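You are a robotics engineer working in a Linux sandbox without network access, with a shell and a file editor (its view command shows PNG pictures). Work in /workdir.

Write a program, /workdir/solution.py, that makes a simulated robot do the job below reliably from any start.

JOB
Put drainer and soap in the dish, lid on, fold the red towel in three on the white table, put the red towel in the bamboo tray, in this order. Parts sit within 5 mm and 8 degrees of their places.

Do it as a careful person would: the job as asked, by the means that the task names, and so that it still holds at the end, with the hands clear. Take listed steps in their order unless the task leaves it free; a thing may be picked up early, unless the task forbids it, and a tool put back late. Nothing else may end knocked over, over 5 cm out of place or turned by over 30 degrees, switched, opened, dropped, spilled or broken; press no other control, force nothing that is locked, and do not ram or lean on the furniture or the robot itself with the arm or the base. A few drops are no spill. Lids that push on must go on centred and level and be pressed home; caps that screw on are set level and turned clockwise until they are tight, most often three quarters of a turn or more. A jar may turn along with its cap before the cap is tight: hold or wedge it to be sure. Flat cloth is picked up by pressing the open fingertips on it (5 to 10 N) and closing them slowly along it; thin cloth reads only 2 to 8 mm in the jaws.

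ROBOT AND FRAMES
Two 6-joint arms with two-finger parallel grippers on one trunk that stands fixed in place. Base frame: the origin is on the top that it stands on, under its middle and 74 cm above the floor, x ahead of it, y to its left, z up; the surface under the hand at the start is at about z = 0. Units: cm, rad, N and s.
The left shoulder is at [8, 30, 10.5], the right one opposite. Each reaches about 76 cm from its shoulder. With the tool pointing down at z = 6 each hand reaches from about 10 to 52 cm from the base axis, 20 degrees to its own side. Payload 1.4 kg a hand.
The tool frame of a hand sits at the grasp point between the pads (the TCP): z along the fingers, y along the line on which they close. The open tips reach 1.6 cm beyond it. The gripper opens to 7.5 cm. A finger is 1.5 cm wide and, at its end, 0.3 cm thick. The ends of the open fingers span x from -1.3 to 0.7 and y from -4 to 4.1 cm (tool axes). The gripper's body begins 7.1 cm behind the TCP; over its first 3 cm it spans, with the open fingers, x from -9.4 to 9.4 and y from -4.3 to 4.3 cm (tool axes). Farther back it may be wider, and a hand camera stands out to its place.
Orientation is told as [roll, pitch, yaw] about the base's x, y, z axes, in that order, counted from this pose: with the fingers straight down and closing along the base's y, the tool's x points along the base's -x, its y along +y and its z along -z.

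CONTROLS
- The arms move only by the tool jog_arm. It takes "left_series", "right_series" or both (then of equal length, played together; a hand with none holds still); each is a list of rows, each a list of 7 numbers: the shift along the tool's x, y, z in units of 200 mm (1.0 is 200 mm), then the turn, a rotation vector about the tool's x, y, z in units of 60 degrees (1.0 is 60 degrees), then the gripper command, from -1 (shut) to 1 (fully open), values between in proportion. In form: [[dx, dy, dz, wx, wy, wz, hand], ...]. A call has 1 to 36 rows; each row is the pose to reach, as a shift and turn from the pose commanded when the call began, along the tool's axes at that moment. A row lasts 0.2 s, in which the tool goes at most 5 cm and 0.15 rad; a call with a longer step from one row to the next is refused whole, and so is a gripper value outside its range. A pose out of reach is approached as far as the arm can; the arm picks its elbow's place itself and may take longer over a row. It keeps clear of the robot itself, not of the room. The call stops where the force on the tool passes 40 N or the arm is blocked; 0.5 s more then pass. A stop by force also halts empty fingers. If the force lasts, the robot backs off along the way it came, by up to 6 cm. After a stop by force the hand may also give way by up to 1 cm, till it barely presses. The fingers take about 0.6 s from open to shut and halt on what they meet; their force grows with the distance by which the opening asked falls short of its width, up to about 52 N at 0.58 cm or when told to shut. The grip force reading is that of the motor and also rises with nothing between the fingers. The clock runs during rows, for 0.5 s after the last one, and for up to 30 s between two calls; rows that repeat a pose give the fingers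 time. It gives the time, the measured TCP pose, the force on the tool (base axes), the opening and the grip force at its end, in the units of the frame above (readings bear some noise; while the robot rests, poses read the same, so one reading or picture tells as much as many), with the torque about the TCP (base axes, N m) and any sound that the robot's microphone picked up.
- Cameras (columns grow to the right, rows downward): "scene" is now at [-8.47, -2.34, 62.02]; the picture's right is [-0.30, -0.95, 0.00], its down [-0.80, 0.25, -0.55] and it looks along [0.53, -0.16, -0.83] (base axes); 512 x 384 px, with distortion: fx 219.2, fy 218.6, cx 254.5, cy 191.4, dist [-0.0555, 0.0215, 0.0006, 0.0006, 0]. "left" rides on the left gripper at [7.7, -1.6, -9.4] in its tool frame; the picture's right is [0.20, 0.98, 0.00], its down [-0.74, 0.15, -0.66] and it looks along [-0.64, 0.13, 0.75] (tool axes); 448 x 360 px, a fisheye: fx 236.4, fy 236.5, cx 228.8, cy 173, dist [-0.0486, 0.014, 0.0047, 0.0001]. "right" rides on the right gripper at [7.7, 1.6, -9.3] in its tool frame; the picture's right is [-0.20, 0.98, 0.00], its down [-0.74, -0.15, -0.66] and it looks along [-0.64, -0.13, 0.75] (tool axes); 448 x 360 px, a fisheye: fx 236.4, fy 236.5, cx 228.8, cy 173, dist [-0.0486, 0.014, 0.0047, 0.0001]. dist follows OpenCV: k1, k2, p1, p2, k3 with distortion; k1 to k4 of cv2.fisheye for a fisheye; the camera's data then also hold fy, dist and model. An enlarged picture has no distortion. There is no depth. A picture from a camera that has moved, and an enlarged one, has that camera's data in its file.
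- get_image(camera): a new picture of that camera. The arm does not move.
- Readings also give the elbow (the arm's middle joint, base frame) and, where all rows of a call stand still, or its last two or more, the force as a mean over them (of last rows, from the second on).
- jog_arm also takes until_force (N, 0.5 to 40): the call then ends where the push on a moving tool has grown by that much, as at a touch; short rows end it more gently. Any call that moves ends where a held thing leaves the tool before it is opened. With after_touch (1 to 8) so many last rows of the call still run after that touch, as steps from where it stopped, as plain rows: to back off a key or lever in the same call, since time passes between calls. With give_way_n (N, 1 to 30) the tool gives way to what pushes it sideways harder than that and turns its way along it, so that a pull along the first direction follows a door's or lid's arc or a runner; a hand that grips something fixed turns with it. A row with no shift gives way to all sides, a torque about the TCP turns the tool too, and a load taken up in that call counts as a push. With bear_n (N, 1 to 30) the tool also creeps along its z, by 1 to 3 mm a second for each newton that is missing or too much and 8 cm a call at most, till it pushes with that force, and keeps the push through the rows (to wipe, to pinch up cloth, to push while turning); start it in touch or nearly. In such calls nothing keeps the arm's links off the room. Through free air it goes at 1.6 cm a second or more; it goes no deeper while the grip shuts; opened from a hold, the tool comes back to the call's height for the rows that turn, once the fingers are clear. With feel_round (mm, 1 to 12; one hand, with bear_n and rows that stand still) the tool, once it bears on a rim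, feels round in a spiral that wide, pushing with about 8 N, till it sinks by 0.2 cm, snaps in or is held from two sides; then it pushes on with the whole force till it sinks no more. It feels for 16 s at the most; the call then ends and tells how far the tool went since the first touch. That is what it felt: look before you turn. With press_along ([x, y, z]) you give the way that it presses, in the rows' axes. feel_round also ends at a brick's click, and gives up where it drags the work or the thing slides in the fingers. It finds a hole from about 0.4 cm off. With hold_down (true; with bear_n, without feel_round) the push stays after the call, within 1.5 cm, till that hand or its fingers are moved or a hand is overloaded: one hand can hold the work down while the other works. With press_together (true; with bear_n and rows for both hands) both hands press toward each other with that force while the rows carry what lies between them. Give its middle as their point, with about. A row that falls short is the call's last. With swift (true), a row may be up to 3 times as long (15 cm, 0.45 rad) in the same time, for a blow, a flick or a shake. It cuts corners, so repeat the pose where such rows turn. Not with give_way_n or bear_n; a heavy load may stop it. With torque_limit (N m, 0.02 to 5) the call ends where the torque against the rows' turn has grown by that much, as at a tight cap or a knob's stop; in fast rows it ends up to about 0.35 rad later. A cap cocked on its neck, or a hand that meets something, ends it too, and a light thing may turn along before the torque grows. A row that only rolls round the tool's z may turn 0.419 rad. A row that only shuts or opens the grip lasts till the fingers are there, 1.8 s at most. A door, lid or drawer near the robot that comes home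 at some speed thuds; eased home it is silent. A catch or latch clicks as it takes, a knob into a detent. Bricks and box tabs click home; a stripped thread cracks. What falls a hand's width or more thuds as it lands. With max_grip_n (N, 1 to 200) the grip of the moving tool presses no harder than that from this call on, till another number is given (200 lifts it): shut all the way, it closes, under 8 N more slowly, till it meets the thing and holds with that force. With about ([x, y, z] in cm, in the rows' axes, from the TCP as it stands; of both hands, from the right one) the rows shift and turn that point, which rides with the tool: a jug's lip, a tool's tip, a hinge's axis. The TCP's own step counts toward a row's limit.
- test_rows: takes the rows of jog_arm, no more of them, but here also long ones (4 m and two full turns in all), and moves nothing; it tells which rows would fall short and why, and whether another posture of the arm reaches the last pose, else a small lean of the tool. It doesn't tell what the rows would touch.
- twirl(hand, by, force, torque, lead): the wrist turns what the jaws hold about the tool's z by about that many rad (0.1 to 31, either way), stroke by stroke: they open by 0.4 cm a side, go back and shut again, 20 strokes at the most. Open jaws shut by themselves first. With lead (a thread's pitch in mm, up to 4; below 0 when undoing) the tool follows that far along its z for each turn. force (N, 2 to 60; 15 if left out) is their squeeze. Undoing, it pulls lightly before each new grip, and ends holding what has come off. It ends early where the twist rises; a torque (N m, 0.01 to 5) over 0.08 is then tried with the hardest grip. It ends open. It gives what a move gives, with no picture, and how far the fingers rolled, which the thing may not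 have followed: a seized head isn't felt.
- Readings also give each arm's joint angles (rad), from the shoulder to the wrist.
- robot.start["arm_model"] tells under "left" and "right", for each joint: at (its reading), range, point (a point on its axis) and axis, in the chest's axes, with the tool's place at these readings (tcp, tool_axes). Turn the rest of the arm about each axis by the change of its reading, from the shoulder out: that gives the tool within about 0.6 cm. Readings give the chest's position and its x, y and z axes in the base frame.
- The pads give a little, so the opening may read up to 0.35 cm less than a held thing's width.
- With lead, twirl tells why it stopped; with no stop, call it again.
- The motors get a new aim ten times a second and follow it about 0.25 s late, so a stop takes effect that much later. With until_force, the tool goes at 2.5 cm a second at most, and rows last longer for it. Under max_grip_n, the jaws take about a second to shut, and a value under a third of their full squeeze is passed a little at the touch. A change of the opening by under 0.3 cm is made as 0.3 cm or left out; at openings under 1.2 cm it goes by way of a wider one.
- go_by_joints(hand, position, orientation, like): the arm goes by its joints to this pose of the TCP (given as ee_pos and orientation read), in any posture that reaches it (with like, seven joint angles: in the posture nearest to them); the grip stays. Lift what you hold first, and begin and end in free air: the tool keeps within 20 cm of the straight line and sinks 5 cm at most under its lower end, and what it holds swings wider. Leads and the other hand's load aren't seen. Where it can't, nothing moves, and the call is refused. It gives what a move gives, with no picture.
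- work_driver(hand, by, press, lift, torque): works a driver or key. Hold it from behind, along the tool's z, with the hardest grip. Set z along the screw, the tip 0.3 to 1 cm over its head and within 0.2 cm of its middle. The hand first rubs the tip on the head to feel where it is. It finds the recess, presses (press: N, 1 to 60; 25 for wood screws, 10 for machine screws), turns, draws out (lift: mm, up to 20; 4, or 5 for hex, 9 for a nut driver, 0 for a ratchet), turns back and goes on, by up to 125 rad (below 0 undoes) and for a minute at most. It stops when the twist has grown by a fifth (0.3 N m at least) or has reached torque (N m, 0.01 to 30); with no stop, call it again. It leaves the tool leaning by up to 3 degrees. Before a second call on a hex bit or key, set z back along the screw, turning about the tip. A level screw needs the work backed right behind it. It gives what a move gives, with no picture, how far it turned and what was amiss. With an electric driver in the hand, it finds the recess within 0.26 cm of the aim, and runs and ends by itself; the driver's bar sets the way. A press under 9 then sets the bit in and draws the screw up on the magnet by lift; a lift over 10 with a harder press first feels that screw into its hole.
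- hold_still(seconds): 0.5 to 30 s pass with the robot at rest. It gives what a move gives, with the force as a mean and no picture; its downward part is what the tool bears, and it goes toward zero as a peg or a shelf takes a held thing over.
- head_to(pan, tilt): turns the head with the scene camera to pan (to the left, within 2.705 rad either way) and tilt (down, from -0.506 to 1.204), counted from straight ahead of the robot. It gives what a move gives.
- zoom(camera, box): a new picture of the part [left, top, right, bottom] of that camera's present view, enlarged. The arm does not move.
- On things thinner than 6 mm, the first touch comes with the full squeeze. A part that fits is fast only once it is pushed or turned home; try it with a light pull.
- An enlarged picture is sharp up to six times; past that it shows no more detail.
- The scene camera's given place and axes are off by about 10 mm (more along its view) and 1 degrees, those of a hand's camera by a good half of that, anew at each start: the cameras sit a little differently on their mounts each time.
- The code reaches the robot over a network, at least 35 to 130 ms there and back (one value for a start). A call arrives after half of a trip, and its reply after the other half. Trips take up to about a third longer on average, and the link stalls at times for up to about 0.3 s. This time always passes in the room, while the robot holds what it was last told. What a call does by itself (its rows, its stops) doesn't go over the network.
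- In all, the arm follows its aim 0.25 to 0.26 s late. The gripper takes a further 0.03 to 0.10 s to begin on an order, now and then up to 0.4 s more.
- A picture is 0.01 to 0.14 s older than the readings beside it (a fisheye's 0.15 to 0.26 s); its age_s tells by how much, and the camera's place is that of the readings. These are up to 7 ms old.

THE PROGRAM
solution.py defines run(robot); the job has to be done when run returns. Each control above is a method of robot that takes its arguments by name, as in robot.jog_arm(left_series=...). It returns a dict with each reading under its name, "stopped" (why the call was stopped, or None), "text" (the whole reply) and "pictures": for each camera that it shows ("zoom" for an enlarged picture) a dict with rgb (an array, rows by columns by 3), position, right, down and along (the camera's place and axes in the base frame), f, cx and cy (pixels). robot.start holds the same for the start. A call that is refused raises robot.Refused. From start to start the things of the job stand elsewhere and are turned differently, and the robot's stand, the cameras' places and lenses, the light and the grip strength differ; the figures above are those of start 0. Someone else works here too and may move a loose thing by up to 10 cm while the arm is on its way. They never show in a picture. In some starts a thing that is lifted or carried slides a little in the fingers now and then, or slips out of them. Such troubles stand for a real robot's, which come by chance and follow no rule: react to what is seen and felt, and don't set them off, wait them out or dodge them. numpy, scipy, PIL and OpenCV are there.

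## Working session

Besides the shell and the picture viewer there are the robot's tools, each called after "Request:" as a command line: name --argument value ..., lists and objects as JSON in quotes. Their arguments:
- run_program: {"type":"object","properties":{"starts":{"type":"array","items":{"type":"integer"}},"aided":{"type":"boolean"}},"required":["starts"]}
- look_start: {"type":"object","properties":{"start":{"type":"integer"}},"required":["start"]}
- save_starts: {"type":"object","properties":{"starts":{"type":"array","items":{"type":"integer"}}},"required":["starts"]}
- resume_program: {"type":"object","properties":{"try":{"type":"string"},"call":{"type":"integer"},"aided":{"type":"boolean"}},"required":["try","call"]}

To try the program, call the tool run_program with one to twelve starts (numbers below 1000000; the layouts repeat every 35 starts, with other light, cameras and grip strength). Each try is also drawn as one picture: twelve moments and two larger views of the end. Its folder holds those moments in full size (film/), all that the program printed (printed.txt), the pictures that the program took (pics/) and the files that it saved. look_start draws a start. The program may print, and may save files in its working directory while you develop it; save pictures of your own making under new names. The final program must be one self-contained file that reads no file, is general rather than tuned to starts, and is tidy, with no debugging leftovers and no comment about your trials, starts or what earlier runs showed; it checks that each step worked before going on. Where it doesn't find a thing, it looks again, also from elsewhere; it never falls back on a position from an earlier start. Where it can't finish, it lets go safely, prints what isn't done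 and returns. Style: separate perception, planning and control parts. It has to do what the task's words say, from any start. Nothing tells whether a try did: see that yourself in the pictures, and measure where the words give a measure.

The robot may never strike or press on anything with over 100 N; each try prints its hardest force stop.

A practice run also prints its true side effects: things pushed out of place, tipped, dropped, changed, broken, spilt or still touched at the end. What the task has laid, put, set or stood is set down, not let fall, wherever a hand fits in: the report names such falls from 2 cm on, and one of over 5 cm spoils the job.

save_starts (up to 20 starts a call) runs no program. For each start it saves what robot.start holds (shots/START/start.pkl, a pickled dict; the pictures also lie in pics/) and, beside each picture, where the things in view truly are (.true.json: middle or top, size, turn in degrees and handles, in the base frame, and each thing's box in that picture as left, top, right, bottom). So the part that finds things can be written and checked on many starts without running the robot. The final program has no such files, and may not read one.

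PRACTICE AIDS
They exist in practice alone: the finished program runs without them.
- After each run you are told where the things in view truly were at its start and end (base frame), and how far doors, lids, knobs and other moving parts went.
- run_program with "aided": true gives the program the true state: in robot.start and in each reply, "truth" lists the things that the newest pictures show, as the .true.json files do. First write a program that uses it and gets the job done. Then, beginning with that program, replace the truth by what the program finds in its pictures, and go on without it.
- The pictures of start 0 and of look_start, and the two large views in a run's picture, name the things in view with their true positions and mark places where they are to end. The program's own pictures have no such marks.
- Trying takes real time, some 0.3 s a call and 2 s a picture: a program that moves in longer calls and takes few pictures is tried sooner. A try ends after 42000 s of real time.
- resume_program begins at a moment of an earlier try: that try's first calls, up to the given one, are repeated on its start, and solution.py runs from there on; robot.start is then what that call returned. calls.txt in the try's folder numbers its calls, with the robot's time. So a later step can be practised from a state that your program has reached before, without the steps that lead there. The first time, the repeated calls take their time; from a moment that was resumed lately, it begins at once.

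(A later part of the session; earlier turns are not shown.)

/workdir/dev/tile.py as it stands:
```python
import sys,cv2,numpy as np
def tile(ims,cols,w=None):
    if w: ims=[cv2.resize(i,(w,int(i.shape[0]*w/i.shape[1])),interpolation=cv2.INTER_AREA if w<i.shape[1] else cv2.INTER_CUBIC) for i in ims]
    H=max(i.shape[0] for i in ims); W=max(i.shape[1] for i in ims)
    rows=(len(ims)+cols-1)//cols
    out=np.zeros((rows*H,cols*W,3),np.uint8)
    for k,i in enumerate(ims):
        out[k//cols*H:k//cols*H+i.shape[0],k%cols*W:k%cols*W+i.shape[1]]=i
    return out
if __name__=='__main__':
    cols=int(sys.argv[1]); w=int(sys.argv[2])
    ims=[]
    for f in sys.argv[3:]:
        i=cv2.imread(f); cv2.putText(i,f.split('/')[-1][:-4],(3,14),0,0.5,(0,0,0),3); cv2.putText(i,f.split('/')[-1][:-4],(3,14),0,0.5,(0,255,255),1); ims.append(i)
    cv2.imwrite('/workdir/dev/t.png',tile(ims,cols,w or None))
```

Request:
run_program --starts '[22,57,92,127,162,197,232,267,302,337,372,407]' --aided true

```text
start 22: the program ran to its end; ended at 105 s after 65 calls; force stops 0; side effects: none; picture: runs/017_start22/film.png
truly, at the start (base frame, cm): teal soap dish middle [40.7, -32.2, 0.7], turned 68.0 degrees; slatted soap drainer middle [54.8, -23.7, 0.7], turned -55.0 degrees; purple soap bar middle [40.3, -18.0, 1.0], turned 157.0 degrees; teal china lid middle [19.0, -24.3, 3.2], turned 99.0 degrees; red towel middle [36.9, 2.7, 1.9], its own corners [[49.1, 10.4, 0.3], [33.4, 8.9, 0.4], [17.2, -0.2, 3.1], [43.8, -9.5, 0.3]], 32% lying open; white table top [31.4, 6.0, 0.0], turned 81.0 degrees; bamboo tray inside top [47.0, 38.8, 0.6], turned 67.0 degrees; bamboo tray middle [47.0, 38.8, 1.4], turned 67.0 degrees
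truly, at the end (base frame, cm): teal soap dish middle [40.7, -32.2, 0.7], turned 68.0 degrees; slatted soap drainer middle [54.8, -23.7, 0.7], turned -55.0 degrees; purple soap bar middle [40.3, -18.0, 1.0], turned 157.0 degrees; teal china lid middle [19.0, -24.3, 3.2], turned 99.0 degrees; red towel middle [47.7, 38.2, 1.7], its own corners [[63.6, 39.5, 2.8], [37.6, 49.2, 2.4], [31.3, 37.4, 0.9], [50.6, 28.8, 0.9]], 36% lying open; white table top [31.4, 6.0, 0.0], turned 81.0 degrees; bamboo tray inside top [47.0, 38.8, 0.6], turned 67.0 degrees; bamboo tray middle [47.0, 38.8, 1.4], turned 67.0 degrees

start 57: the program ran to its end; ended at 105 s after 65 calls; force stops 0; side effects: none; picture: runs/017_start57/film.png
truly, at the start (base frame, cm): teal soap dish middle [40.7, -32.2, 0.7], turned 68.0 degrees; slatted soap drainer middle [54.8, -23.7, 0.7], turned -55.0 degrees; purple soap bar middle [40.3, -18.0, 1.0], turned 157.0 degrees; teal china lid middle [19.0, -24.3, 3.2], turned 99.0 degrees; red towel middle [36.9, 2.7, 1.9], its own corners [[49.1, 10.4, 0.3], [33.4, 8.9, 0.4], [17.2, -0.2, 3.1], [43.8, -9.5, 0.3]], 32% lying open; white table top [31.4, 6.0, 0.0], turned 81.0 degrees; bamboo tray inside top [47.0, 38.8, 0.6], turned 67.0 degrees; bamboo tray middle [47.0, 38.8, 1.4], turned 67.0 degrees
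truly, at the end (base frame, cm): teal soap dish middle [40.7, -32.2, 0.7], turned 68.0 degrees; slatted soap drainer middle [54.8, -23.7, 0.7], turned -55.0 degrees; purple soap bar middle [40.3, -18.0, 1.0], turned 157.0 degrees; teal china lid middle [19.0, -24.3, 3.2], turned 99.0 degrees; red towel middle [48.0, 38.6, 1.8], its own corners [[63.6, 38.3, 3.7], [37.5, 48.7, 2.0], [32.2, 38.1, 0.9], [54.8, 27.4, 0.9]], 34% lying open; white table top [31.4, 6.0, 0.0], turned 81.0 degrees; bamboo tray inside top [47.0, 38.8, 0.6], turned 67.0 degrees; bamboo tray middle [47.0, 38.8, 1.4], turned 67.0 degrees

start 92: the program ran to its end; ended at 108 s after 63 calls; force stops 0; side effects: none; picture: runs/017_start92/film.png
truly, at the start (base frame, cm): teal soap dish middle [40.7, -32.2, 0.7], turned 68.0 degrees; slatted soap drainer middle [54.8, -23.7, 0.7], turned -55.0 degrees; purple soap bar middle [40.3, -18.0, 1.0], turned 157.0 degrees; teal china lid middle [19.0, -24.3, 3.2], turned 99.0 degrees; red towel middle [36.9, 2.7, 1.9], its own corners [[49.1, 10.4, 0.3], [33.4, 8.9, 0.4], [17.2, -0.2, 3.1], [43.8, -9.5, 0.3]], 32% lying open; white table top [31.4, 6.0, 0.0], turned 81.0 degrees; bamboo tray inside top [47.0, 38.8, 0.6], turned 67.0 degrees; bamboo tray middle [47.0, 38.8, 1.4], turned 67.0 degrees
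truly, at the end (base frame, cm): teal soap dish middle [40.7, -32.2, 0.7], turned 68.0 degrees; slatted soap drainer middle [54.8, -23.7, 0.7], turned -55.0 degrees; purple soap bar middle [40.3, -18.0, 1.0], turned 157.0 degrees; teal china lid middle [19.0, -24.3, 3.2], turned 99.0 degrees; red towel middle [48.1, 37.7, 1.9], its own corners [[64.1, 39.5, 1.9], [37.4, 50.9, 0.9], [35.3, 38.4, 0.9], [59.0, 26.5, 0.9]], 33% lying open; white table top [31.4, 6.0, 0.0], turned 81.0 degrees; bamboo tray inside top [47.0, 38.8, 0.6], turned 67.0 degrees; bamboo tray middle [47.0, 38.8, 1.4], turned 67.0 degrees

start 127: the program ran to its end; ended at 48 s after 33 calls; force stops 0; side effects: welcome towel is still touched; picture: runs/017_start127/film.png
truly, at the start (base frame, cm): teal soap dish middle [40.7, -32.2, 0.7], turned 68.0 degrees; slatted soap drainer middle [54.8, -23.7, 0.7], turned -55.0 degrees; purple soap bar middle [40.3, -18.0, 1.0], turned 157.0 degrees; teal china lid middle [19.0, -24.3, 3.2], turned 99.0 degrees; red towel middle [36.9, 2.7, 1.9], its own corners [[49.1, 10.4, 0.3], [33.4, 8.9, 0.4], [17.2, -0.2, 3.1], [43.8, -9.5, 0.3]], 32% lying open; white table top [31.4, 6.0, 0.0], turned 81.0 degrees; bamboo tray inside top [47.0, 38.8, 0.6], turned 67.0 degrees; bamboo tray middle [47.0, 38.8, 1.4], turned 67.0 degrees
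truly, at the end (base frame, cm): teal soap dish middle [40.7, -32.2, 0.7], turned 68.0 degrees; slatted soap drainer middle [54.8, -23.7, 0.7], turned -55.0 degrees; purple soap bar middle [40.3, -18.0, 1.0], turned 157.0 degrees; teal china lid middle [19.0, -24.3, 3.2], turned 99.0 degrees; red towel middle [32.6, 0.5, 1.1], its own corners [[47.5, -15.2, 4.2], [54.1, 12.7, 0.3], [21.5, 13.8, 1.8], [25.8, -8.5, 1.5]], 67% lying open; white table top [31.4, 6.0, 0.0], turned 81.0 degrees; bamboo tray inside top [47.2, 38.7, 0.6], turned 67.0 degrees; bamboo tray middle [47.2, 38.7, 1.4], turned 67.0 degrees

start 162: the program ran to its end; ended at 111 s after 65 calls; force stops 0; side effects: none; picture: runs/017_start162/film.png
truly, at the start (base frame, cm): teal soap dish middle [40.7, -32.2, 0.7], turned 68.0 degrees; slatted soap drainer middle [54.8, -23.7, 0.7], turned -55.0 degrees; purple soap bar middle [40.3, -18.0, 1.0], turned 157.0 degrees; teal china lid middle [19.0, -24.3, 3.2], turned 99.0 degrees; red towel middle [36.9, 2.7, 1.9], its own corners [[49.1, 10.4, 0.3], [33.4, 8.9, 0.4], [17.2, -0.2, 3.1], [43.8, -9.5, 0.3]], 32% lying open; white table top [31.4, 6.0, 0.0], turned 81.0 degrees; bamboo tray inside top [47.0, 38.8, 0.6], turned 67.0 degrees; bamboo tray middle [47.0, 38.8, 1.4], turned 67.0 degrees
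truly, at the end (base frame, cm): teal soap dish middle [40.7, -32.2, 0.7], turned 68.0 degrees; slatted soap drainer middle [54.8, -23.7, 0.7], turned -55.0 degrees; purple soap bar middle [40.3, -18.0, 1.0], turned 157.0 degrees; teal china lid middle [19.0, -24.3, 3.2], turned 99.0 degrees; red towel middle [51.6, 38.6, 2.3], its own corners [[64.8, 40.0, 1.9], [37.4, 48.8, 1.0], [51.4, 30.3, 1.5], [52.6, 27.3, 1.7]], 30% lying open; white table top [31.4, 6.0, 0.0], turned 81.0 degrees; bamboo tray inside top [47.0, 38.8, 0.6], turned 67.0 degrees; bamboo tray middle [47.0, 38.8, 1.4], turned 67.0 degrees

start 197: the program ran to its end; ended at 118 s after 65 calls; force stops 0; side effects: none; picture: runs/017_start197/film.png
truly, at the start (base frame, cm): teal soap dish middle [40.7, -32.2, 0.7], turned 68.0 degrees; slatted soap drainer middle [54.8, -23.7, 0.7], turned -55.0 degrees; purple soap bar middle [40.3, -18.0, 1.0], turned 157.0 degrees; teal china lid middle [19.0, -24.3, 3.2], turned 99.0 degrees; red towel middle [36.9, 2.7, 1.9], its own corners [[49.1, 10.4, 0.3], [33.4, 8.9, 0.4], [17.2, -0.2, 3.1], [43.8, -9.5, 0.3]], 32% lying open; white table top [31.4, 6.0, 0.0], turned 81.0 degrees; bamboo tray inside top [47.0, 38.8, 0.6], turned 67.0 degrees; bamboo tray middle [47.0, 38.8, 1.4], turned 67.0 degrees
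truly, at the end (base frame, cm): teal soap dish middle [40.7, -32.2, 0.7], turned 68.0 degrees; slatted soap drainer middle [54.8, -23.7, 0.7], turned -55.0 degrees; purple soap bar middle [40.3, -18.0, 1.0], turned 157.0 degrees; teal china lid middle [19.0, -24.3, 3.2], turned 99.0 degrees; red towel middle [50.0, 38.9, 1.8], its own corners [[65.4, 36.7, 3.7], [38.8, 48.4, 3.3], [34.3, 38.1, 0.9], [54.8, 31.0, 0.9]], 35% lying open; white table top [31.4, 6.0, 0.0], turned 81.0 degrees; bamboo tray inside top [47.0, 38.8, 0.6], turned 67.0 degrees; bamboo tray middle [47.0, 38.8, 1.4], turned 67.0 degrees

start 232: the program ran to its end; ended at 106 s after 63 calls; force stops 0; side effects: none; picture: runs/017_start232/film.png
truly, at the start (base frame, cm): teal soap dish middle [40.7, -32.2, 0.7], turned 68.0 degrees; slatted soap drainer middle [54.8, -23.7, 0.7], turned -55.0 degrees; purple soap bar middle [40.3, -18.0, 1.0], turned 157.0 degrees; teal china lid middle [19.0, -24.3, 3.2], turned 99.0 degrees; red towel middle [36.9, 2.7, 1.9], its own corners [[49.1, 10.4, 0.3], [33.4, 8.9, 0.4], [17.2, -0.2, 3.1], [43.8, -9.5, 0.3]], 32% lying open; white table top [31.4, 6.0, 0.0], turned 81.0 degrees; bamboo tray inside top [47.0, 38.8, 0.6], turned 67.0 degrees; bamboo tray middle [47.0, 38.8, 1.4], turned 67.0 degrees
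truly, at the end (base frame, cm): teal soap dish middle [40.7, -32.2, 0.7], turned 68.0 degrees; slatted soap drainer middle [54.8, -23.7, 0.7], turned -55.0 degrees; purple soap bar middle [40.3, -18.0, 1.0], turned 157.0 degrees; teal china lid middle [19.0, -24.3, 3.2], turned 99.0 degrees; red towel middle [50.8, 35.6, 2.6], its own corners [[58.6, 30.4, 2.2], [43.6, 48.2, 1.7], [50.6, 39.5, 0.9], [55.2, 25.1, 0.9]], 30% lying open; white table top [31.4, 6.0, 0.0], turned 81.0 degrees; bamboo tray inside top [47.0, 38.8, 0.6], turned 67.0 degrees; bamboo tray middle [47.0, 38.8, 1.4], turned 67.0 degrees

start 267: the program ran to its end; ended at 107 s after 63 calls; force stops 0; side effects: none; picture: runs/017_start267/film.png
truly, at the start (base frame, cm): teal soap dish middle [40.7, -32.2, 0.7], turned 68.0 degrees; slatted soap drainer middle [54.8, -23.7, 0.7], turned -55.0 degrees; purple soap bar middle [40.3, -18.0, 1.0], turned 157.0 degrees; teal china lid middle [19.0, -24.3, 3.2], turned 99.0 degrees; red towel middle [36.9, 2.7, 1.9], its own corners [[49.1, 10.4, 0.3], [33.4, 8.9, 0.4], [17.2, -0.2, 3.1], [43.8, -9.5, 0.3]], 32% lying open; white table top [31.4, 6.0, 0.0], turned 81.0 degrees; bamboo tray inside top [47.0, 38.8, 0.6], turned 67.0 degrees; bamboo tray middle [47.0, 38.8, 1.4], turned 67.0 degrees
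truly, at the end (base frame, cm): teal soap dish middle [40.7, -32.2, 0.7], turned 68.0 degrees; slatted soap drainer middle [54.8, -23.7, 0.7], turned -55.0 degrees; purple soap bar middle [40.3, -18.0, 1.0], turned 157.0 degrees; teal china lid middle [19.0, -24.3, 3.2], turned 99.0 degrees; red towel middle [49.7, 36.7, 2.2], its own corners [[63.7, 38.1, 2.4], [38.4, 49.1, 0.9], [45.3, 43.8, 0.9], [57.9, 25.5, 0.9]], 29% lying open; white table top [31.4, 6.0, 0.0], turned 81.0 degrees; bamboo tray inside top [47.0, 38.8, 0.6], turned 67.0 degrees; bamboo tray middle [47.0, 38.8, 1.4], turned 67.0 degrees

start 302: the program ran to its end; ended at 108 s after 65 calls; force stops 0; side effects: none; picture: runs/017_start302/film.png
truly, at the start (base frame, cm): teal soap dish middle [40.7, -32.2, 0.7], turned 68.0 degrees; slatted soap drainer middle [54.8, -23.7, 0.7], turned -55.0 degrees; purple soap bar middle [40.3, -18.0, 1.0], turned 157.0 degrees; teal china lid middle [19.0, -24.3, 3.2], turned 99.0 degrees; red towel middle [36.9, 2.7, 1.9], its own corners [[49.1, 10.4, 0.3], [33.4, 8.9, 0.4], [17.2, -0.2, 3.1], [43.8, -9.5, 0.3]], 32% lying open; white table top [31.4, 6.0, 0.0], turned 81.0 degrees; bamboo tray inside top [47.0, 38.8, 0.6], turned 67.0 degrees; bamboo tray middle [47.0, 38.8, 1.4], turned 67.0 degrees
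truly, at the end (base frame, cm): teal soap dish middle [40.7, -32.2, 0.7], turned 68.0 degrees; slatted soap drainer middle [54.8, -23.7, 0.7], turned -55.0 degrees; purple soap bar middle [40.3, -18.0, 1.0], turned 157.0 degrees; teal china lid middle [19.0, -24.3, 3.2], turned 99.0 degrees; red towel middle [48.5, 39.0, 1.7], its own corners [[64.4, 40.9, 2.2], [36.7, 49.6, 2.6], [31.9, 40.1, 0.9], [55.0, 32.1, 0.9]], 34% lying open; white table top [31.4, 6.0, 0.0], turned 81.0 degrees; bamboo tray inside top [47.0, 38.8, 0.6], turned 67.0 degrees; bamboo tray middle [47.0, 38.8, 1.4], turned 67.0 degrees

start 337: the program ran to its end; ended at 113 s after 65 calls; force stops 0; side effects: none; picture: runs/017_start337/film.png
truly, at the start (base frame, cm): teal soap dish middle [40.7, -32.2, 0.7], turned 68.0 degrees; slatted soap drainer middle [54.8, -23.7, 0.7], turned -55.0 degrees; purple soap bar middle [40.3, -18.0, 1.0], turned 157.0 degrees; teal china lid middle [19.0, -24.3, 3.2], turned 99.0 degrees; red towel middle [36.9, 2.7, 1.9], its own corners [[49.1, 10.4, 0.3], [33.4, 8.9, 0.4], [17.2, -0.2, 3.1], [43.8, -9.5, 0.3]], 32% lying open; white table top [31.4, 6.0, 0.0], turned 81.0 degrees; bamboo tray inside top [47.0, 38.8, 0.6], turned 67.0 degrees; bamboo tray middle [47.0, 38.8, 1.4], turned 67.0 degrees
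truly, at the end (base frame, cm): teal soap dish middle [40.7, -32.2, 0.7], turned 68.0 degrees; slatted soap drainer middle [54.8, -23.7, 0.7], turned -55.0 degrees; purple soap bar middle [40.3, -18.0, 1.0], turned 157.0 degrees; teal china lid middle [19.0, -24.3, 3.2], turned 99.0 degrees; red towel middle [48.6, 37.4, 1.7], its own corners [[65.1, 39.5, 2.6], [37.7, 49.7, 1.7], [35.3, 38.9, 0.9], [57.5, 25.8, 0.9]], 35% lying open; white table top [31.4, 6.0, 0.0], turned 81.0 degrees; bamboo tray inside top [47.0, 38.8, 0.6], turned 67.0 degrees; bamboo tray middle [47.0, 38.8, 1.4], turned 67.0 degrees

start 372: the program ran to its end; ended at 109 s after 63 calls; force stops 0; side effects: none; picture: runs/017_start372/film.png
truly, at the start (base frame, cm): teal soap dish middle [40.7, -32.2, 0.7], turned 68.0 degrees; slatted soap drainer middle [54.8, -23.7, 0.7], turned -55.0 degrees; purple soap bar middle [40.3, -18.0, 1.0], turned 157.0 degrees; teal china lid middle [19.0, -24.3, 3.2], turned 99.0 degrees; red towel middle [36.9, 2.7, 1.9], its own corners [[49.1, 10.4, 0.3], [33.4, 8.9, 0.4], [17.2, -0.2, 3.1], [43.8, -9.5, 0.3]], 32% lying open; white table top [31.4, 6.0, 0.0], turned 81.0 degrees; bamboo tray inside top [47.0, 38.8, 0.6], turned 67.0 degrees; bamboo tray middle [47.0, 38.8, 1.4], turned 67.0 degrees
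truly, at the end (base frame, cm): teal soap dish middle [40.7, -32.2, 0.7], turned 68.0 degrees; slatted soap drainer middle [54.8, -23.7, 0.7], turned -55.0 degrees; purple soap bar middle [40.3, -18.0, 1.0], turned 157.0 degrees; teal china lid middle [19.0, -24.3, 3.2], turned 99.0 degrees; red towel middle [46.8, 39.7, 1.7], its own corners [[64.1, 41.7, 0.9], [36.5, 50.7, 1.0], [33.3, 41.8, 1.0], [57.0, 28.8, 0.9]], 33% lying open; white table top [31.4, 6.0, 0.0], turned 81.0 degrees; bamboo tray inside top [47.0, 38.8, 0.6], turned 67.0 degrees; bamboo tray middle [47.0, 38.8, 1.4], turned 67.0 degrees

start 407: the program ran to its end; ended at 107 s after 63 calls; force stops 0; side effects: none; picture: runs/017_start407/film.png
truly, at the start (base frame, cm): teal soap dish middle [40.7, -32.2, 0.7], turned 68.0 degrees; slatted soap drainer middle [54.8, -23.7, 0.7], turned -55.0 degrees; purple soap bar middle [40.3, -18.0, 1.0], turned 157.0 degrees; teal china lid middle [19.0, -24.3, 3.2], turned 99.0 degrees; red towel middle [36.9, 2.7, 1.9], its own corners [[49.1, 10.4, 0.3], [33.4, 8.9, 0.4], [17.2, -0.2, 3.1], [43.8, -9.5, 0.3]], 32% lying open; white table top [31.4, 6.0, 0.0], turned 81.0 degrees; bamboo tray inside top [47.0, 38.8, 0.6], turned 67.0 degrees; bamboo tray middle [47.0, 38.8, 1.4], turned 67.0 degrees
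truly, at the end (base frame, cm): teal soap dish middle [40.7, -32.2, 0.7], turned 68.0 degrees; slatted soap drainer middle [54.8, -23.7, 0.7], turned -55.0 degrees; purple soap bar middle [40.3, -18.0, 1.0], turned 157.0 degrees; teal china lid middle [19.0, -24.3, 3.2], turned 99.0 degrees; red towel middle [48.7, 38.0, 2.1], its own corners [[64.1, 38.4, 2.0], [38.2, 50.0, 2.5], [38.1, 40.3, 0.9], [56.3, 28.8, 0.9]], 31% lying open; white table top [31.4, 6.0, 0.0], turned 81.0 degrees; bamboo tray inside top [47.0, 38.8, 0.6], turned 67.0 degrees; bamboo tray middle [47.0, 38.8, 1.4], turned 67.0 degrees
```

```bash
cd /workdir && ls runs | tail -30
```

```text
015_start302
015_start337
015_start372
015_start407
015_start57
015_start92
016_start127
016_start162
016_start197
016_start22
016_start232
016_start267
016_start302
016_start337
016_start372
016_start407
016_start57
016_start92
017_start127
017_start162
017_start197
017_start22
017_start232
017_start267
017_start302
017_start337
017_start372
017_start407
017_start57
017_start92
```

```bash
cd /workdir && cat dev/exp/e10.py && cat dev/exp/c3.py
```

```text
def framed(a,o,n,half,xz,counts): return {h:resample([tip_of(a.aim[h])]+[[*(o+n*x+normal(n)*SIDE[h]*half),z] for x,z in xz],counts) for h in HANDS}
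def open_ahead(a,hs,n,w):
    P={}
    for h in hs:
        p,R=a.aim[h]; y=R[:,1]*np.sign(R[:2,1]@n); P[h]=[(p+y*w/2*f,R,w) for f in (0.1,0.45,0.8,1,1)]
    a.follow(P)
def rise(a,hs,d,z=9): tips_path(a,{h:resample([tip_of(a.aim[h]),tip_of(a.aim[h])+[*d,4],at_height(tip_of(a.aim[h])[:2]+d,z+3)],[2,1]) for h in hs},{h:a.aim[h][1] for h in hs},0.03,shift=2.5)
def level(R): return tool_axes(heading(-R[:,0]))
def ridge(a,pts,Rend,end=(0.02,1,1),mid=(0.01,0.6,0.3),share=None,**kw):
    paths={}; others=None
    for h,P in pts.items():
        R0=level(a.aim[h][1]); n=len(P); sh=np.linspace(0,1,n+1)[1:] if share is None else share; W=[blend((P[0],R0),(P[0],Rend[h]),s)[1] for s in sh]
        paths[h]=steer(h,a.aim[h][1],P,W,[mid]*(n-1)+[end],others)
        if paths[h] is None: raise Failed(f'no path {h} {P.round(0).tolist()}')
        others=[arm_spheres(h,inverse(h,*p)) for p in paths[h]]
        note(h,'ridge z',np.array([p[1][2,0] for p in paths[h]]).round(1),'pitch',np.array([p[1][2,1] for p in paths[h]]).round(1))
    return a.follow(paths,**kw)
def lower(R,out,angle): return rotation_matrix(angle*at_height(normal(out),0))@R
def zfold(robot,a,Rs,yc,v,rel,x0=31.):
    kind,w,u,t=v; lip=u+w; half=15-t-0.2; Lf=45.3-lip; o=np.array([x0,yc]); n=np.array([1.,0])
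    ridge(a,framed(a,o,n,half,[(11,20),(-6,Lf+4)],[4,7]),Rs,shift=3,ease=True)
    look(robot,'hang1',(x0,yc,22),300)
    ridge(a,framed(a,o,n,half,[(-4,Lf+1),(4,Lf-3.5),(10,Lf-6)],[2,4,3]),Rs,shift=2.5,ease=True)
    C=look(robot,'z0',(x0,yc,5),200)[:,:2]; B=sorted(C[2:],key=lambda c:-c[1]); o=np.mean(B,0); n=normal(unit(B[1]-B[0])); note('bottom',o,heading(n))
    Rs={h:turn_about(2,heading(n))@Rs[h] for h in HANDS}
    ridge(a,framed(a,o,n,half,[(15.5,Lf-12.8)],[5]),Rs,shift=2.5,ease=True)
    top=14.6-lip
    ridge(a,framed(a,o,n,half,[(11.5,Lf-14.5),(-2.5,top+2)],[2,6]),Rs,shift=2.5,ease=True)
    mode,pitch=rel; z=2.6; Re={h:lower(Rs[h],n,pitch) for h in HANDS}; r=top+0.3; last=np.arccos((z-1.2)/r)
    ridge(a,framed(a,o,n,half,[(r*np.sin(t),1.2+r*np.cos(t)) for t in np.linspace(0.2,last,6)],[1]*6),Re,end=(5,5,5),shift=2,ease=True)
    hcam(robot,'right','d1')
    if mode=='press': a.go({h:(a.aim[h][0]-[0,0,3.2],a.aim[h][1]) for h in HANDS},shift=1.0); hcam(robot,'right','e1'); note('F',[a.reading[h+'_wrist_force'][2] for h in HANDS],[tip_of(a.pose(h))[2] for h in HANDS])
    open_ahead(a,HANDS,n,w+0.6 if mode=='press' else 5.0); hcam(robot,'right','o1'); rise(a,HANDS,n*0.0); hcam(robot,'right','u1')
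    park(a); return look(robot,'fold',X=(*(o+n*7),0),w=120)[:,:2]
def to_tray(robot,a,C,kk,relz=3.0):
    h='left'; L=np.array(sorted(C,key=lambda c:-c[1])); end=L[:2].mean(0); ax=unit(end-L[2:].mean(0)); end=end+ax*max(0,((L[:2]-end)@ax).max())
    w,out,tilt=kk; inset=w/2-out
    g=end-ax*inset+[0.8,0]; R0=tool_axes(heading(ax)-np.pi/2); R=lower(R0,ax,tilt)
    carry(a,{h:resample([a.aim[h][0],tcp([*g,6],R)],[8])},{h:R},opening=w)
    press(a,{h:g},{h:R},w,1.7); hcam(robot,h,'ka'); note('F',a.reading[h+'_wrist_force'][2],tip_of(a.pose(h))[2]); a.set_jaws([h],0); w0=a.width(h)
    a.shift(h,np.array([0,0,6.]),shift=2); note('carry grip',w0,a.width(h),a.reading['left_gripper_force']); hcam(robot,h,'kb')
    tray=next(t for n,t in SPY.truths.items() if 'tray' in n and 'inside' not in n); c=np.array(tray['centre'][:2]); d=direction(np.radians(tray['yaw']%180+90))
    Rt=turn_about(2,heading(d)-heading(ax))@R0; lip=w-out; free=30-lip; tail=c-d*15; p=tip_of(a.aim[h])
    ridge(a,{h:resample([p,[*(g-ax*6),18],[*(g-ax*8),free+7],[*(tail+d*2),free+7]],[3,4,8])},{h:Rt},share=[0]*7+list(np.linspace(0.125,1,8)),shift=3,ease=True); look(robot,'khang',(*tail,15),170)
    ridge(a,{h:resample([tip_of(a.aim[h]),[*(tail+d*2),free+2],[*(tail+d*8),free-3],[*(tail+d*(free-2)),7],[*(tail+d*(free-.3)),relz+0.6]],[2,3,8,2])},{h:Rt},end=(0.5,5,5),shift=2.5,ease=True)
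    hcam(robot,h,'kc')
    open_ahead(a,[h],d,6.0)
    rise(a,[h],d*0.5); carry(a,{h:resample([a.aim[h][0],[*(c+d*6),20]],[4])},{h:tool_axes(heading(-d),0.6)},opening=OPEN); hcam(robot,h,'top')
    a.follow({h:[forward(h,q) for q in np.linspace(inverse(h,*a.aim[h]),PARKED,8)[1:]]}); look(robot,'end',X=(*c,0),w=110)
@guarded
def run(robot):
    k=start_number()//35%12; yc=3.
    v,rel=[(('B',4.5,1.0,1.6),('press',0.0)),(('B',4.5,1.0,1.6),('press',0.1)),(('B',4.8,-1.0,1.6),('air',0.0)),(('B',5.5,-1.0,1.6),('air',-0.4))][k%4]; kk=[(6.0,1.3,0.17),(6.0,1.3,0.33),(7.0,1.5,0.22)][k//4]; note('variant',v,rel,kk)
    a,eyes=begin(robot)
    C=corners(robot,'start')[:,:2]
    e=unit(C[2]-C[3]); n=normal(e); n*=np.sign(n[1])
    pinch2(robot,a,eyes,{'right':(C[3],heading(e+n),-1),'left':(C[2],heading(-e+n*0.7),1)},('C',4.5,1.6,0),tag='p0',servo=False)
    carry(a,two(yc,11.5,[(38,20),(56,47)],[6,7],a),{h:tool_axes(-SIDE[h]*0.3,1.4,-SIDE[h]*0.3) for h in HANDS},wend=0.1,shift=3.5,ease=True)
    look(robot,'hang0',(56,yc,25),200)
    carry(a,two(yc,11.5,[(52,41),(42,36),(15,15),(22,4)],[2,3,8,3],a),{h:tool_axes(-SIDE[h]*1.0,0.2) for h in HANDS},wend=0.1,shift=4,ease=True)
    release(robot,a,HANDS,np.array([0.,0]),'r0',w=5)
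    C=look(robot,'flat0')[:,:2]
    cor,b=edge_corners(C[:2])
    global BIAS; BIAS=0.09 if v[2]<0 else 0.0
    Rs,xy=pinch2(robot,a,eyes,cor,v,tag='p1'); note('spacing',np.linalg.norm(xy['left']-xy['right']))
    turn=turn_about(2,-heading(-b)); Rs={h:turn@level(Rs[h]) for h in HANDS}
    C=zfold(robot,a,Rs,yc,v,rel)
    to_tray(robot,a,C,kk)
BIAS=0.0
def pinch_pose(h,xy,close,prefer):
    best=None
    for yaw in (close+np.pi/2,close-np.pi/2):
        for t in np.arange(-0.9,0.91,0.05):
            R=lower(tool_axes(yaw,t),-direction(close),BIAS); q=inverse(h,tcp([[*xy,-1.7],[*xy,3]],R),R[None].repeat(2,0))
            if joint_room(q).min()>0.06 and own_gap(arm_spheres(h,q,4.5)).min()>1.5:
                cost=abs(t)+0.3*abs(wrap(yaw-prefer))
                if best is None or cost<best[0]: best=(cost,R,yaw,t)
    return best[1:]
def pinch2(robot,a,eyes,cor,v,depth=1.9,tag='pinch',servo=True):
    w=v[1]; Rs={}; cor=dict(cor); todo=list(cor); at={}
    for attempt in range(3):
        spec={h:spot(v,*cor[h]) for h in todo}
        for h,(xy,close) in spec.items():
            Rs[h],yaw,t=pinch_pose(h,xy,close,azp(h,xy)); note(h,'pinch',xy,'yaw',yaw,'tilt',t)
        if attempt==0: carry(a,{h:resample([a.aim[h][0],tcp([*spec[h][0],7],Rs[h])],[8]) for h in spec},Rs,opening=w)
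        if servo:
            a.settle({h:(tcp([*spec[h][0],2.2],Rs[h]),Rs[h],w) for h in spec})
            for h in todo:
                tip,inw,sc=find_corner(eyes.look(h),*cor[h][:2]); note(h,'seen',tip-cor[h][0],inw-cor[h][1],sc)
                if sc>0.75: cor[h]=(tip,inw,cor[h][2])
                spec[h]=spot(v,*cor[h]); Rs[h]=pinch_pose(h,*spec[h],azp(h,spec[h][0]))[0]
        press(a,{h:spec[h][0] for h in todo},Rs,w,depth)
        for h in todo: hcam(robot,h,tag+'a'*(attempt+1)); at[h]=tip_of(a.pose(h)); note(h,'pressed',at[h]-[*spec[h][0],0],a.reading[h+'_wrist_force'])
        a.set_jaws(spec,0); ws={h:a.width(h) for h in spec}
        carry(a,{h:resample([a.aim[h][0],a.aim[h][0]+[0,0,depth+3.2]],[2]) for h in spec},Rs)
        for h in spec: note(h,'shut',ws[h],'lift',a.width(h),a.reading[h+'_gripper_force']); hcam(robot,h,tag+'b'*(attempt+1))
        todo=[h for h in todo if a.width(h)<0.15]
        if not todo: return Rs,at
        C=corners(robot,'missed')[:,:2]
        for h in todo: cor[h]=(min(C,key=lambda c:np.linalg.norm(c-cor[h][0])),*cor[h][1:])
    raise Failed('no pinch')
def press(a,xy,Rs,w,depth):
    P={}
    for h in xy:
        p,R=a.overshoot(h,(tcp([*(xy[h]-0.3*direction(bearing(h,xy[h]))),1.5],Rs[h]),Rs[h])); P[h]=[(p,R,w),(p,R,w),(p-[0,0,1.2+depth],R,w)]
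    a.follow(P,shift=1.2)
def tips_path(a,pts,Rend,wend,**kw):
    # like carry, but the points are those of the fingertips
    paths={}
    for h,P in pts.items():
        R0=a.aim[h][1]; n=len(P); W=[blend((P[0],R0),(P[0],Rend[h]),(k+1)/n)[1] for k in range(n)]
        path=steer_old(h,R0,P+[0,0,1.],W,[0.03]*(n-1)+[wend])
        if path is None: raise Failed(f'no path {h} {P.round(0).tolist()}')
        paths[h]=[(tcp(p,R),R) for p,(_,R) in zip(P,path)]
    return a.follow(paths,**kw)
def twot(yc,half,xz,counts,a): return {h:resample([tip_of(a.aim[h])]+[[x,yc+SIDE[h]*half,z] for x,z in xz],counts) for h in HANDS}
```

```bash
cd /workdir && for s in 22 57 92 127 162 197 232 267 302 337 372 407; do echo "== $s"; grep -E "variant|shut|carry grip|FAILED|Fail" runs/017_start$s/out.txt | cut -c1-150; done; ls runs/017_start22; python3 dev/tile.py 6 300 $(for s in 22 57 92 162 197 232 267 302 337 372 407; do ls runs/017_start$s/*_fold.png runs/017_start$s/*_end.png 2>/dev/null | sort -r; done)
```

```text
== 22
0 0s/0 variant [B,4.50,1.00,1.60] [press,0.00] [6.00,1.30,0.17]
10 15s/108 right shut 0.76 lift 0.43 50.20
11 15s/109 left shut 0.32 lift 0.29 51.10
31 45s/364 left shut 0.40 lift 0.40 50.90
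32 45s/365 right shut 0.40 lift 0.40 51.30
54 83s/711 carry grip 1.22 1.12 42.80
== 57
0 0s/0 variant [B,4.50,1.00,1.60] [press,0.10] [6.00,1.30,0.17]
10 11s/62 right shut 0.44 lift 0.44 50.90
11 11s/63 left shut 0.28 lift 0.25 50.40
31 45s/363 left shut 0.51 lift 0.51 10.00
32 45s/364 right shut 0.62 lift 0.57 5.70
54 83s/715 carry grip 1.06 1.03 46.70
== 92
0 0s/0 variant [B,4.80,-1.00,1.60] [air,0.00] [6.00,1.30,0.17]
10 16s/104 right shut 0.71 lift 0.44 51.10
11 16s/105 left shut 0.65 lift 0.27 50.70
31 47s/335 left shut 0.41 lift 0.41 51.40
32 47s/337 right shut 0.41 lift 0.41 51.00
52 85s/619 carry grip 1.26 1.12 41.40
== 127
0 0s/0 variant [B,5.50,-1.00,1.60] [air,-0.40] [6.00,1.30,0.17]
10 14s/100 right shut 0.70 lift 0.67 5.60
11 14s/102 left shut 0.52 lift 0.41 7.40
31 48s/355 left shut 0.00 lift 0.00 37.40
32 48s/356 right shut 0.59 lift 0.55 8.50
== 162
0 0s/0 variant [B,4.50,1.00,1.60] [press,0.00] [6.00,1.30,0.33]
10 15s/110 right shut 0.43 lift 0.43 50.50
11 15s/111 left shut 0.52 lift 0.25 50.80
31 50s/397 left shut 0.46 lift 0.46 14.90
32 50s/398 right shut 0.56 lift 0.55 5.80
54 88s/686 carry grip 0.57 0.56 51.40
== 197
0 0s/0 variant [B,4.50,1.00,1.60] [press,0.10] [6.00,1.30,0.33]
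10 16s/104 right shut 0.72 lift 0.43 50.90
11 16s/106 left shut 0.86 lift 0.29 35.60
31 55s/420 left shut 0.77 lift 0.29 50.70
32 55s/422 right shut 0.38 lift 0.38 51.40
54 95s/766 carry grip 0.62 0.60 51.20
== 232
0 0s/0 variant [B,4.80,-1.00,1.60] [air,0.00] [6.00,1.30,0.33]
10 16s/112 right shut 0.70 lift 0.45 50.40
11 16s/113 left shut 0.53 lift 0.28 51.00
31 46s/335 left shut 0.42 lift 0.42 47.40
32 46s/337 right shut 0.42 lift 0.42 51.30
52 83s/606 carry grip 0.56 0.45 51.50
== 267
0 0s/0 variant [B,5.50,-1.00,1.60] [air,-0.40] [6.00,1.30,0.33]
10 12s/64 right shut 0.45 lift 0.45 51.50
11 12s/66 left shut 0.35 lift 0.32 51.10
31 47s/371 left shut 0.61 lift 0.38 50.90
32 47s/373 right shut 0.48 lift 0.38 50.80
52 84s/632 carry grip 0.58 0.58 50.60
== 302
0 0s/0 variant [B,4.50,1.00,1.60] [press,0.00] [7.00,1.50,0.22]
10 15s/104 right shut 0.69 lift 0.66 5.80
11 15s/105 left shut 0.64 lift 0.29 50.80
31 48s/384 left shut 0.57 lift 0.57 6.50
32 48s/386 right shut 0.38 lift 0.38 50.40
54 87s/732 carry grip 1.32 1.20 48.70
== 337
0 0s/0 variant [B,4.50,1.00,1.60] [press,0.10] [7.00,1.50,0.22]
10 15s/111 right shut 0.74 lift 0.43 51.00
11 15s/112 left shut 0.36 lift 0.34 33.20
31 53s/419 left shut 0.34 lift 0.34 49.00
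32 53s/421 right shut 0.58 lift 0.56 5.90
54 91s/743 carry grip 0.77 0.70 35.20
== 372
0 0s/0 variant [B,4.80,-1.00,1.60] [air,0.00] [7.00,1.50,0.22]
10 16s/112 right shut 0.75 lift 0.42 50.80
11 16s/114 left shut 0.33 lift 0.30 51.10
31 47s/359 left shut 0.36 lift 0.36 51.20
32 47s/361 right shut 0.45 lift 0.42 31.50
52 86s/644 carry grip 1.05 0.78 36.20
== 407
0 0s/0 variant [B,5.50,-1.00,1.60] [air,-0.40] [7.00,1.50,0.22]
10 15s/111 right shut 0.66 lift 0.63 7.40
11 15s/113 left shut 0.41 lift 0.35 17.80
31 47s/344 left shut 0.36 lift 0.36 51.30
32 47s/346 right shut 0.42 lift 0.41 51.20
52 85s/643 carry grip 0.95 0.77 43.60
007_p0a_right.png
008_p0a_left.png
011_p0b_right.png
012_p0b_left.png
015_hang0.png
018_r0_left.png
019_r0_right.png
022_flat0.png
028_p1a_left.png
029_p1a_right.png
032_p1b_left.png
033_p1b_right.png
035_hang1.png
037_z0.png
041_d1_right.png
043_e1_right.png
045_o1_right.png
047_u1_right.png
049_fold.png
052_ka_left.png
055_kb_left.png
057_khang.png
059_kc_left.png
063_top_left.png
065_end.png
calls.txt
film
film.png
log.pkl
out.txt
pics
printed.txt
solution.py
```

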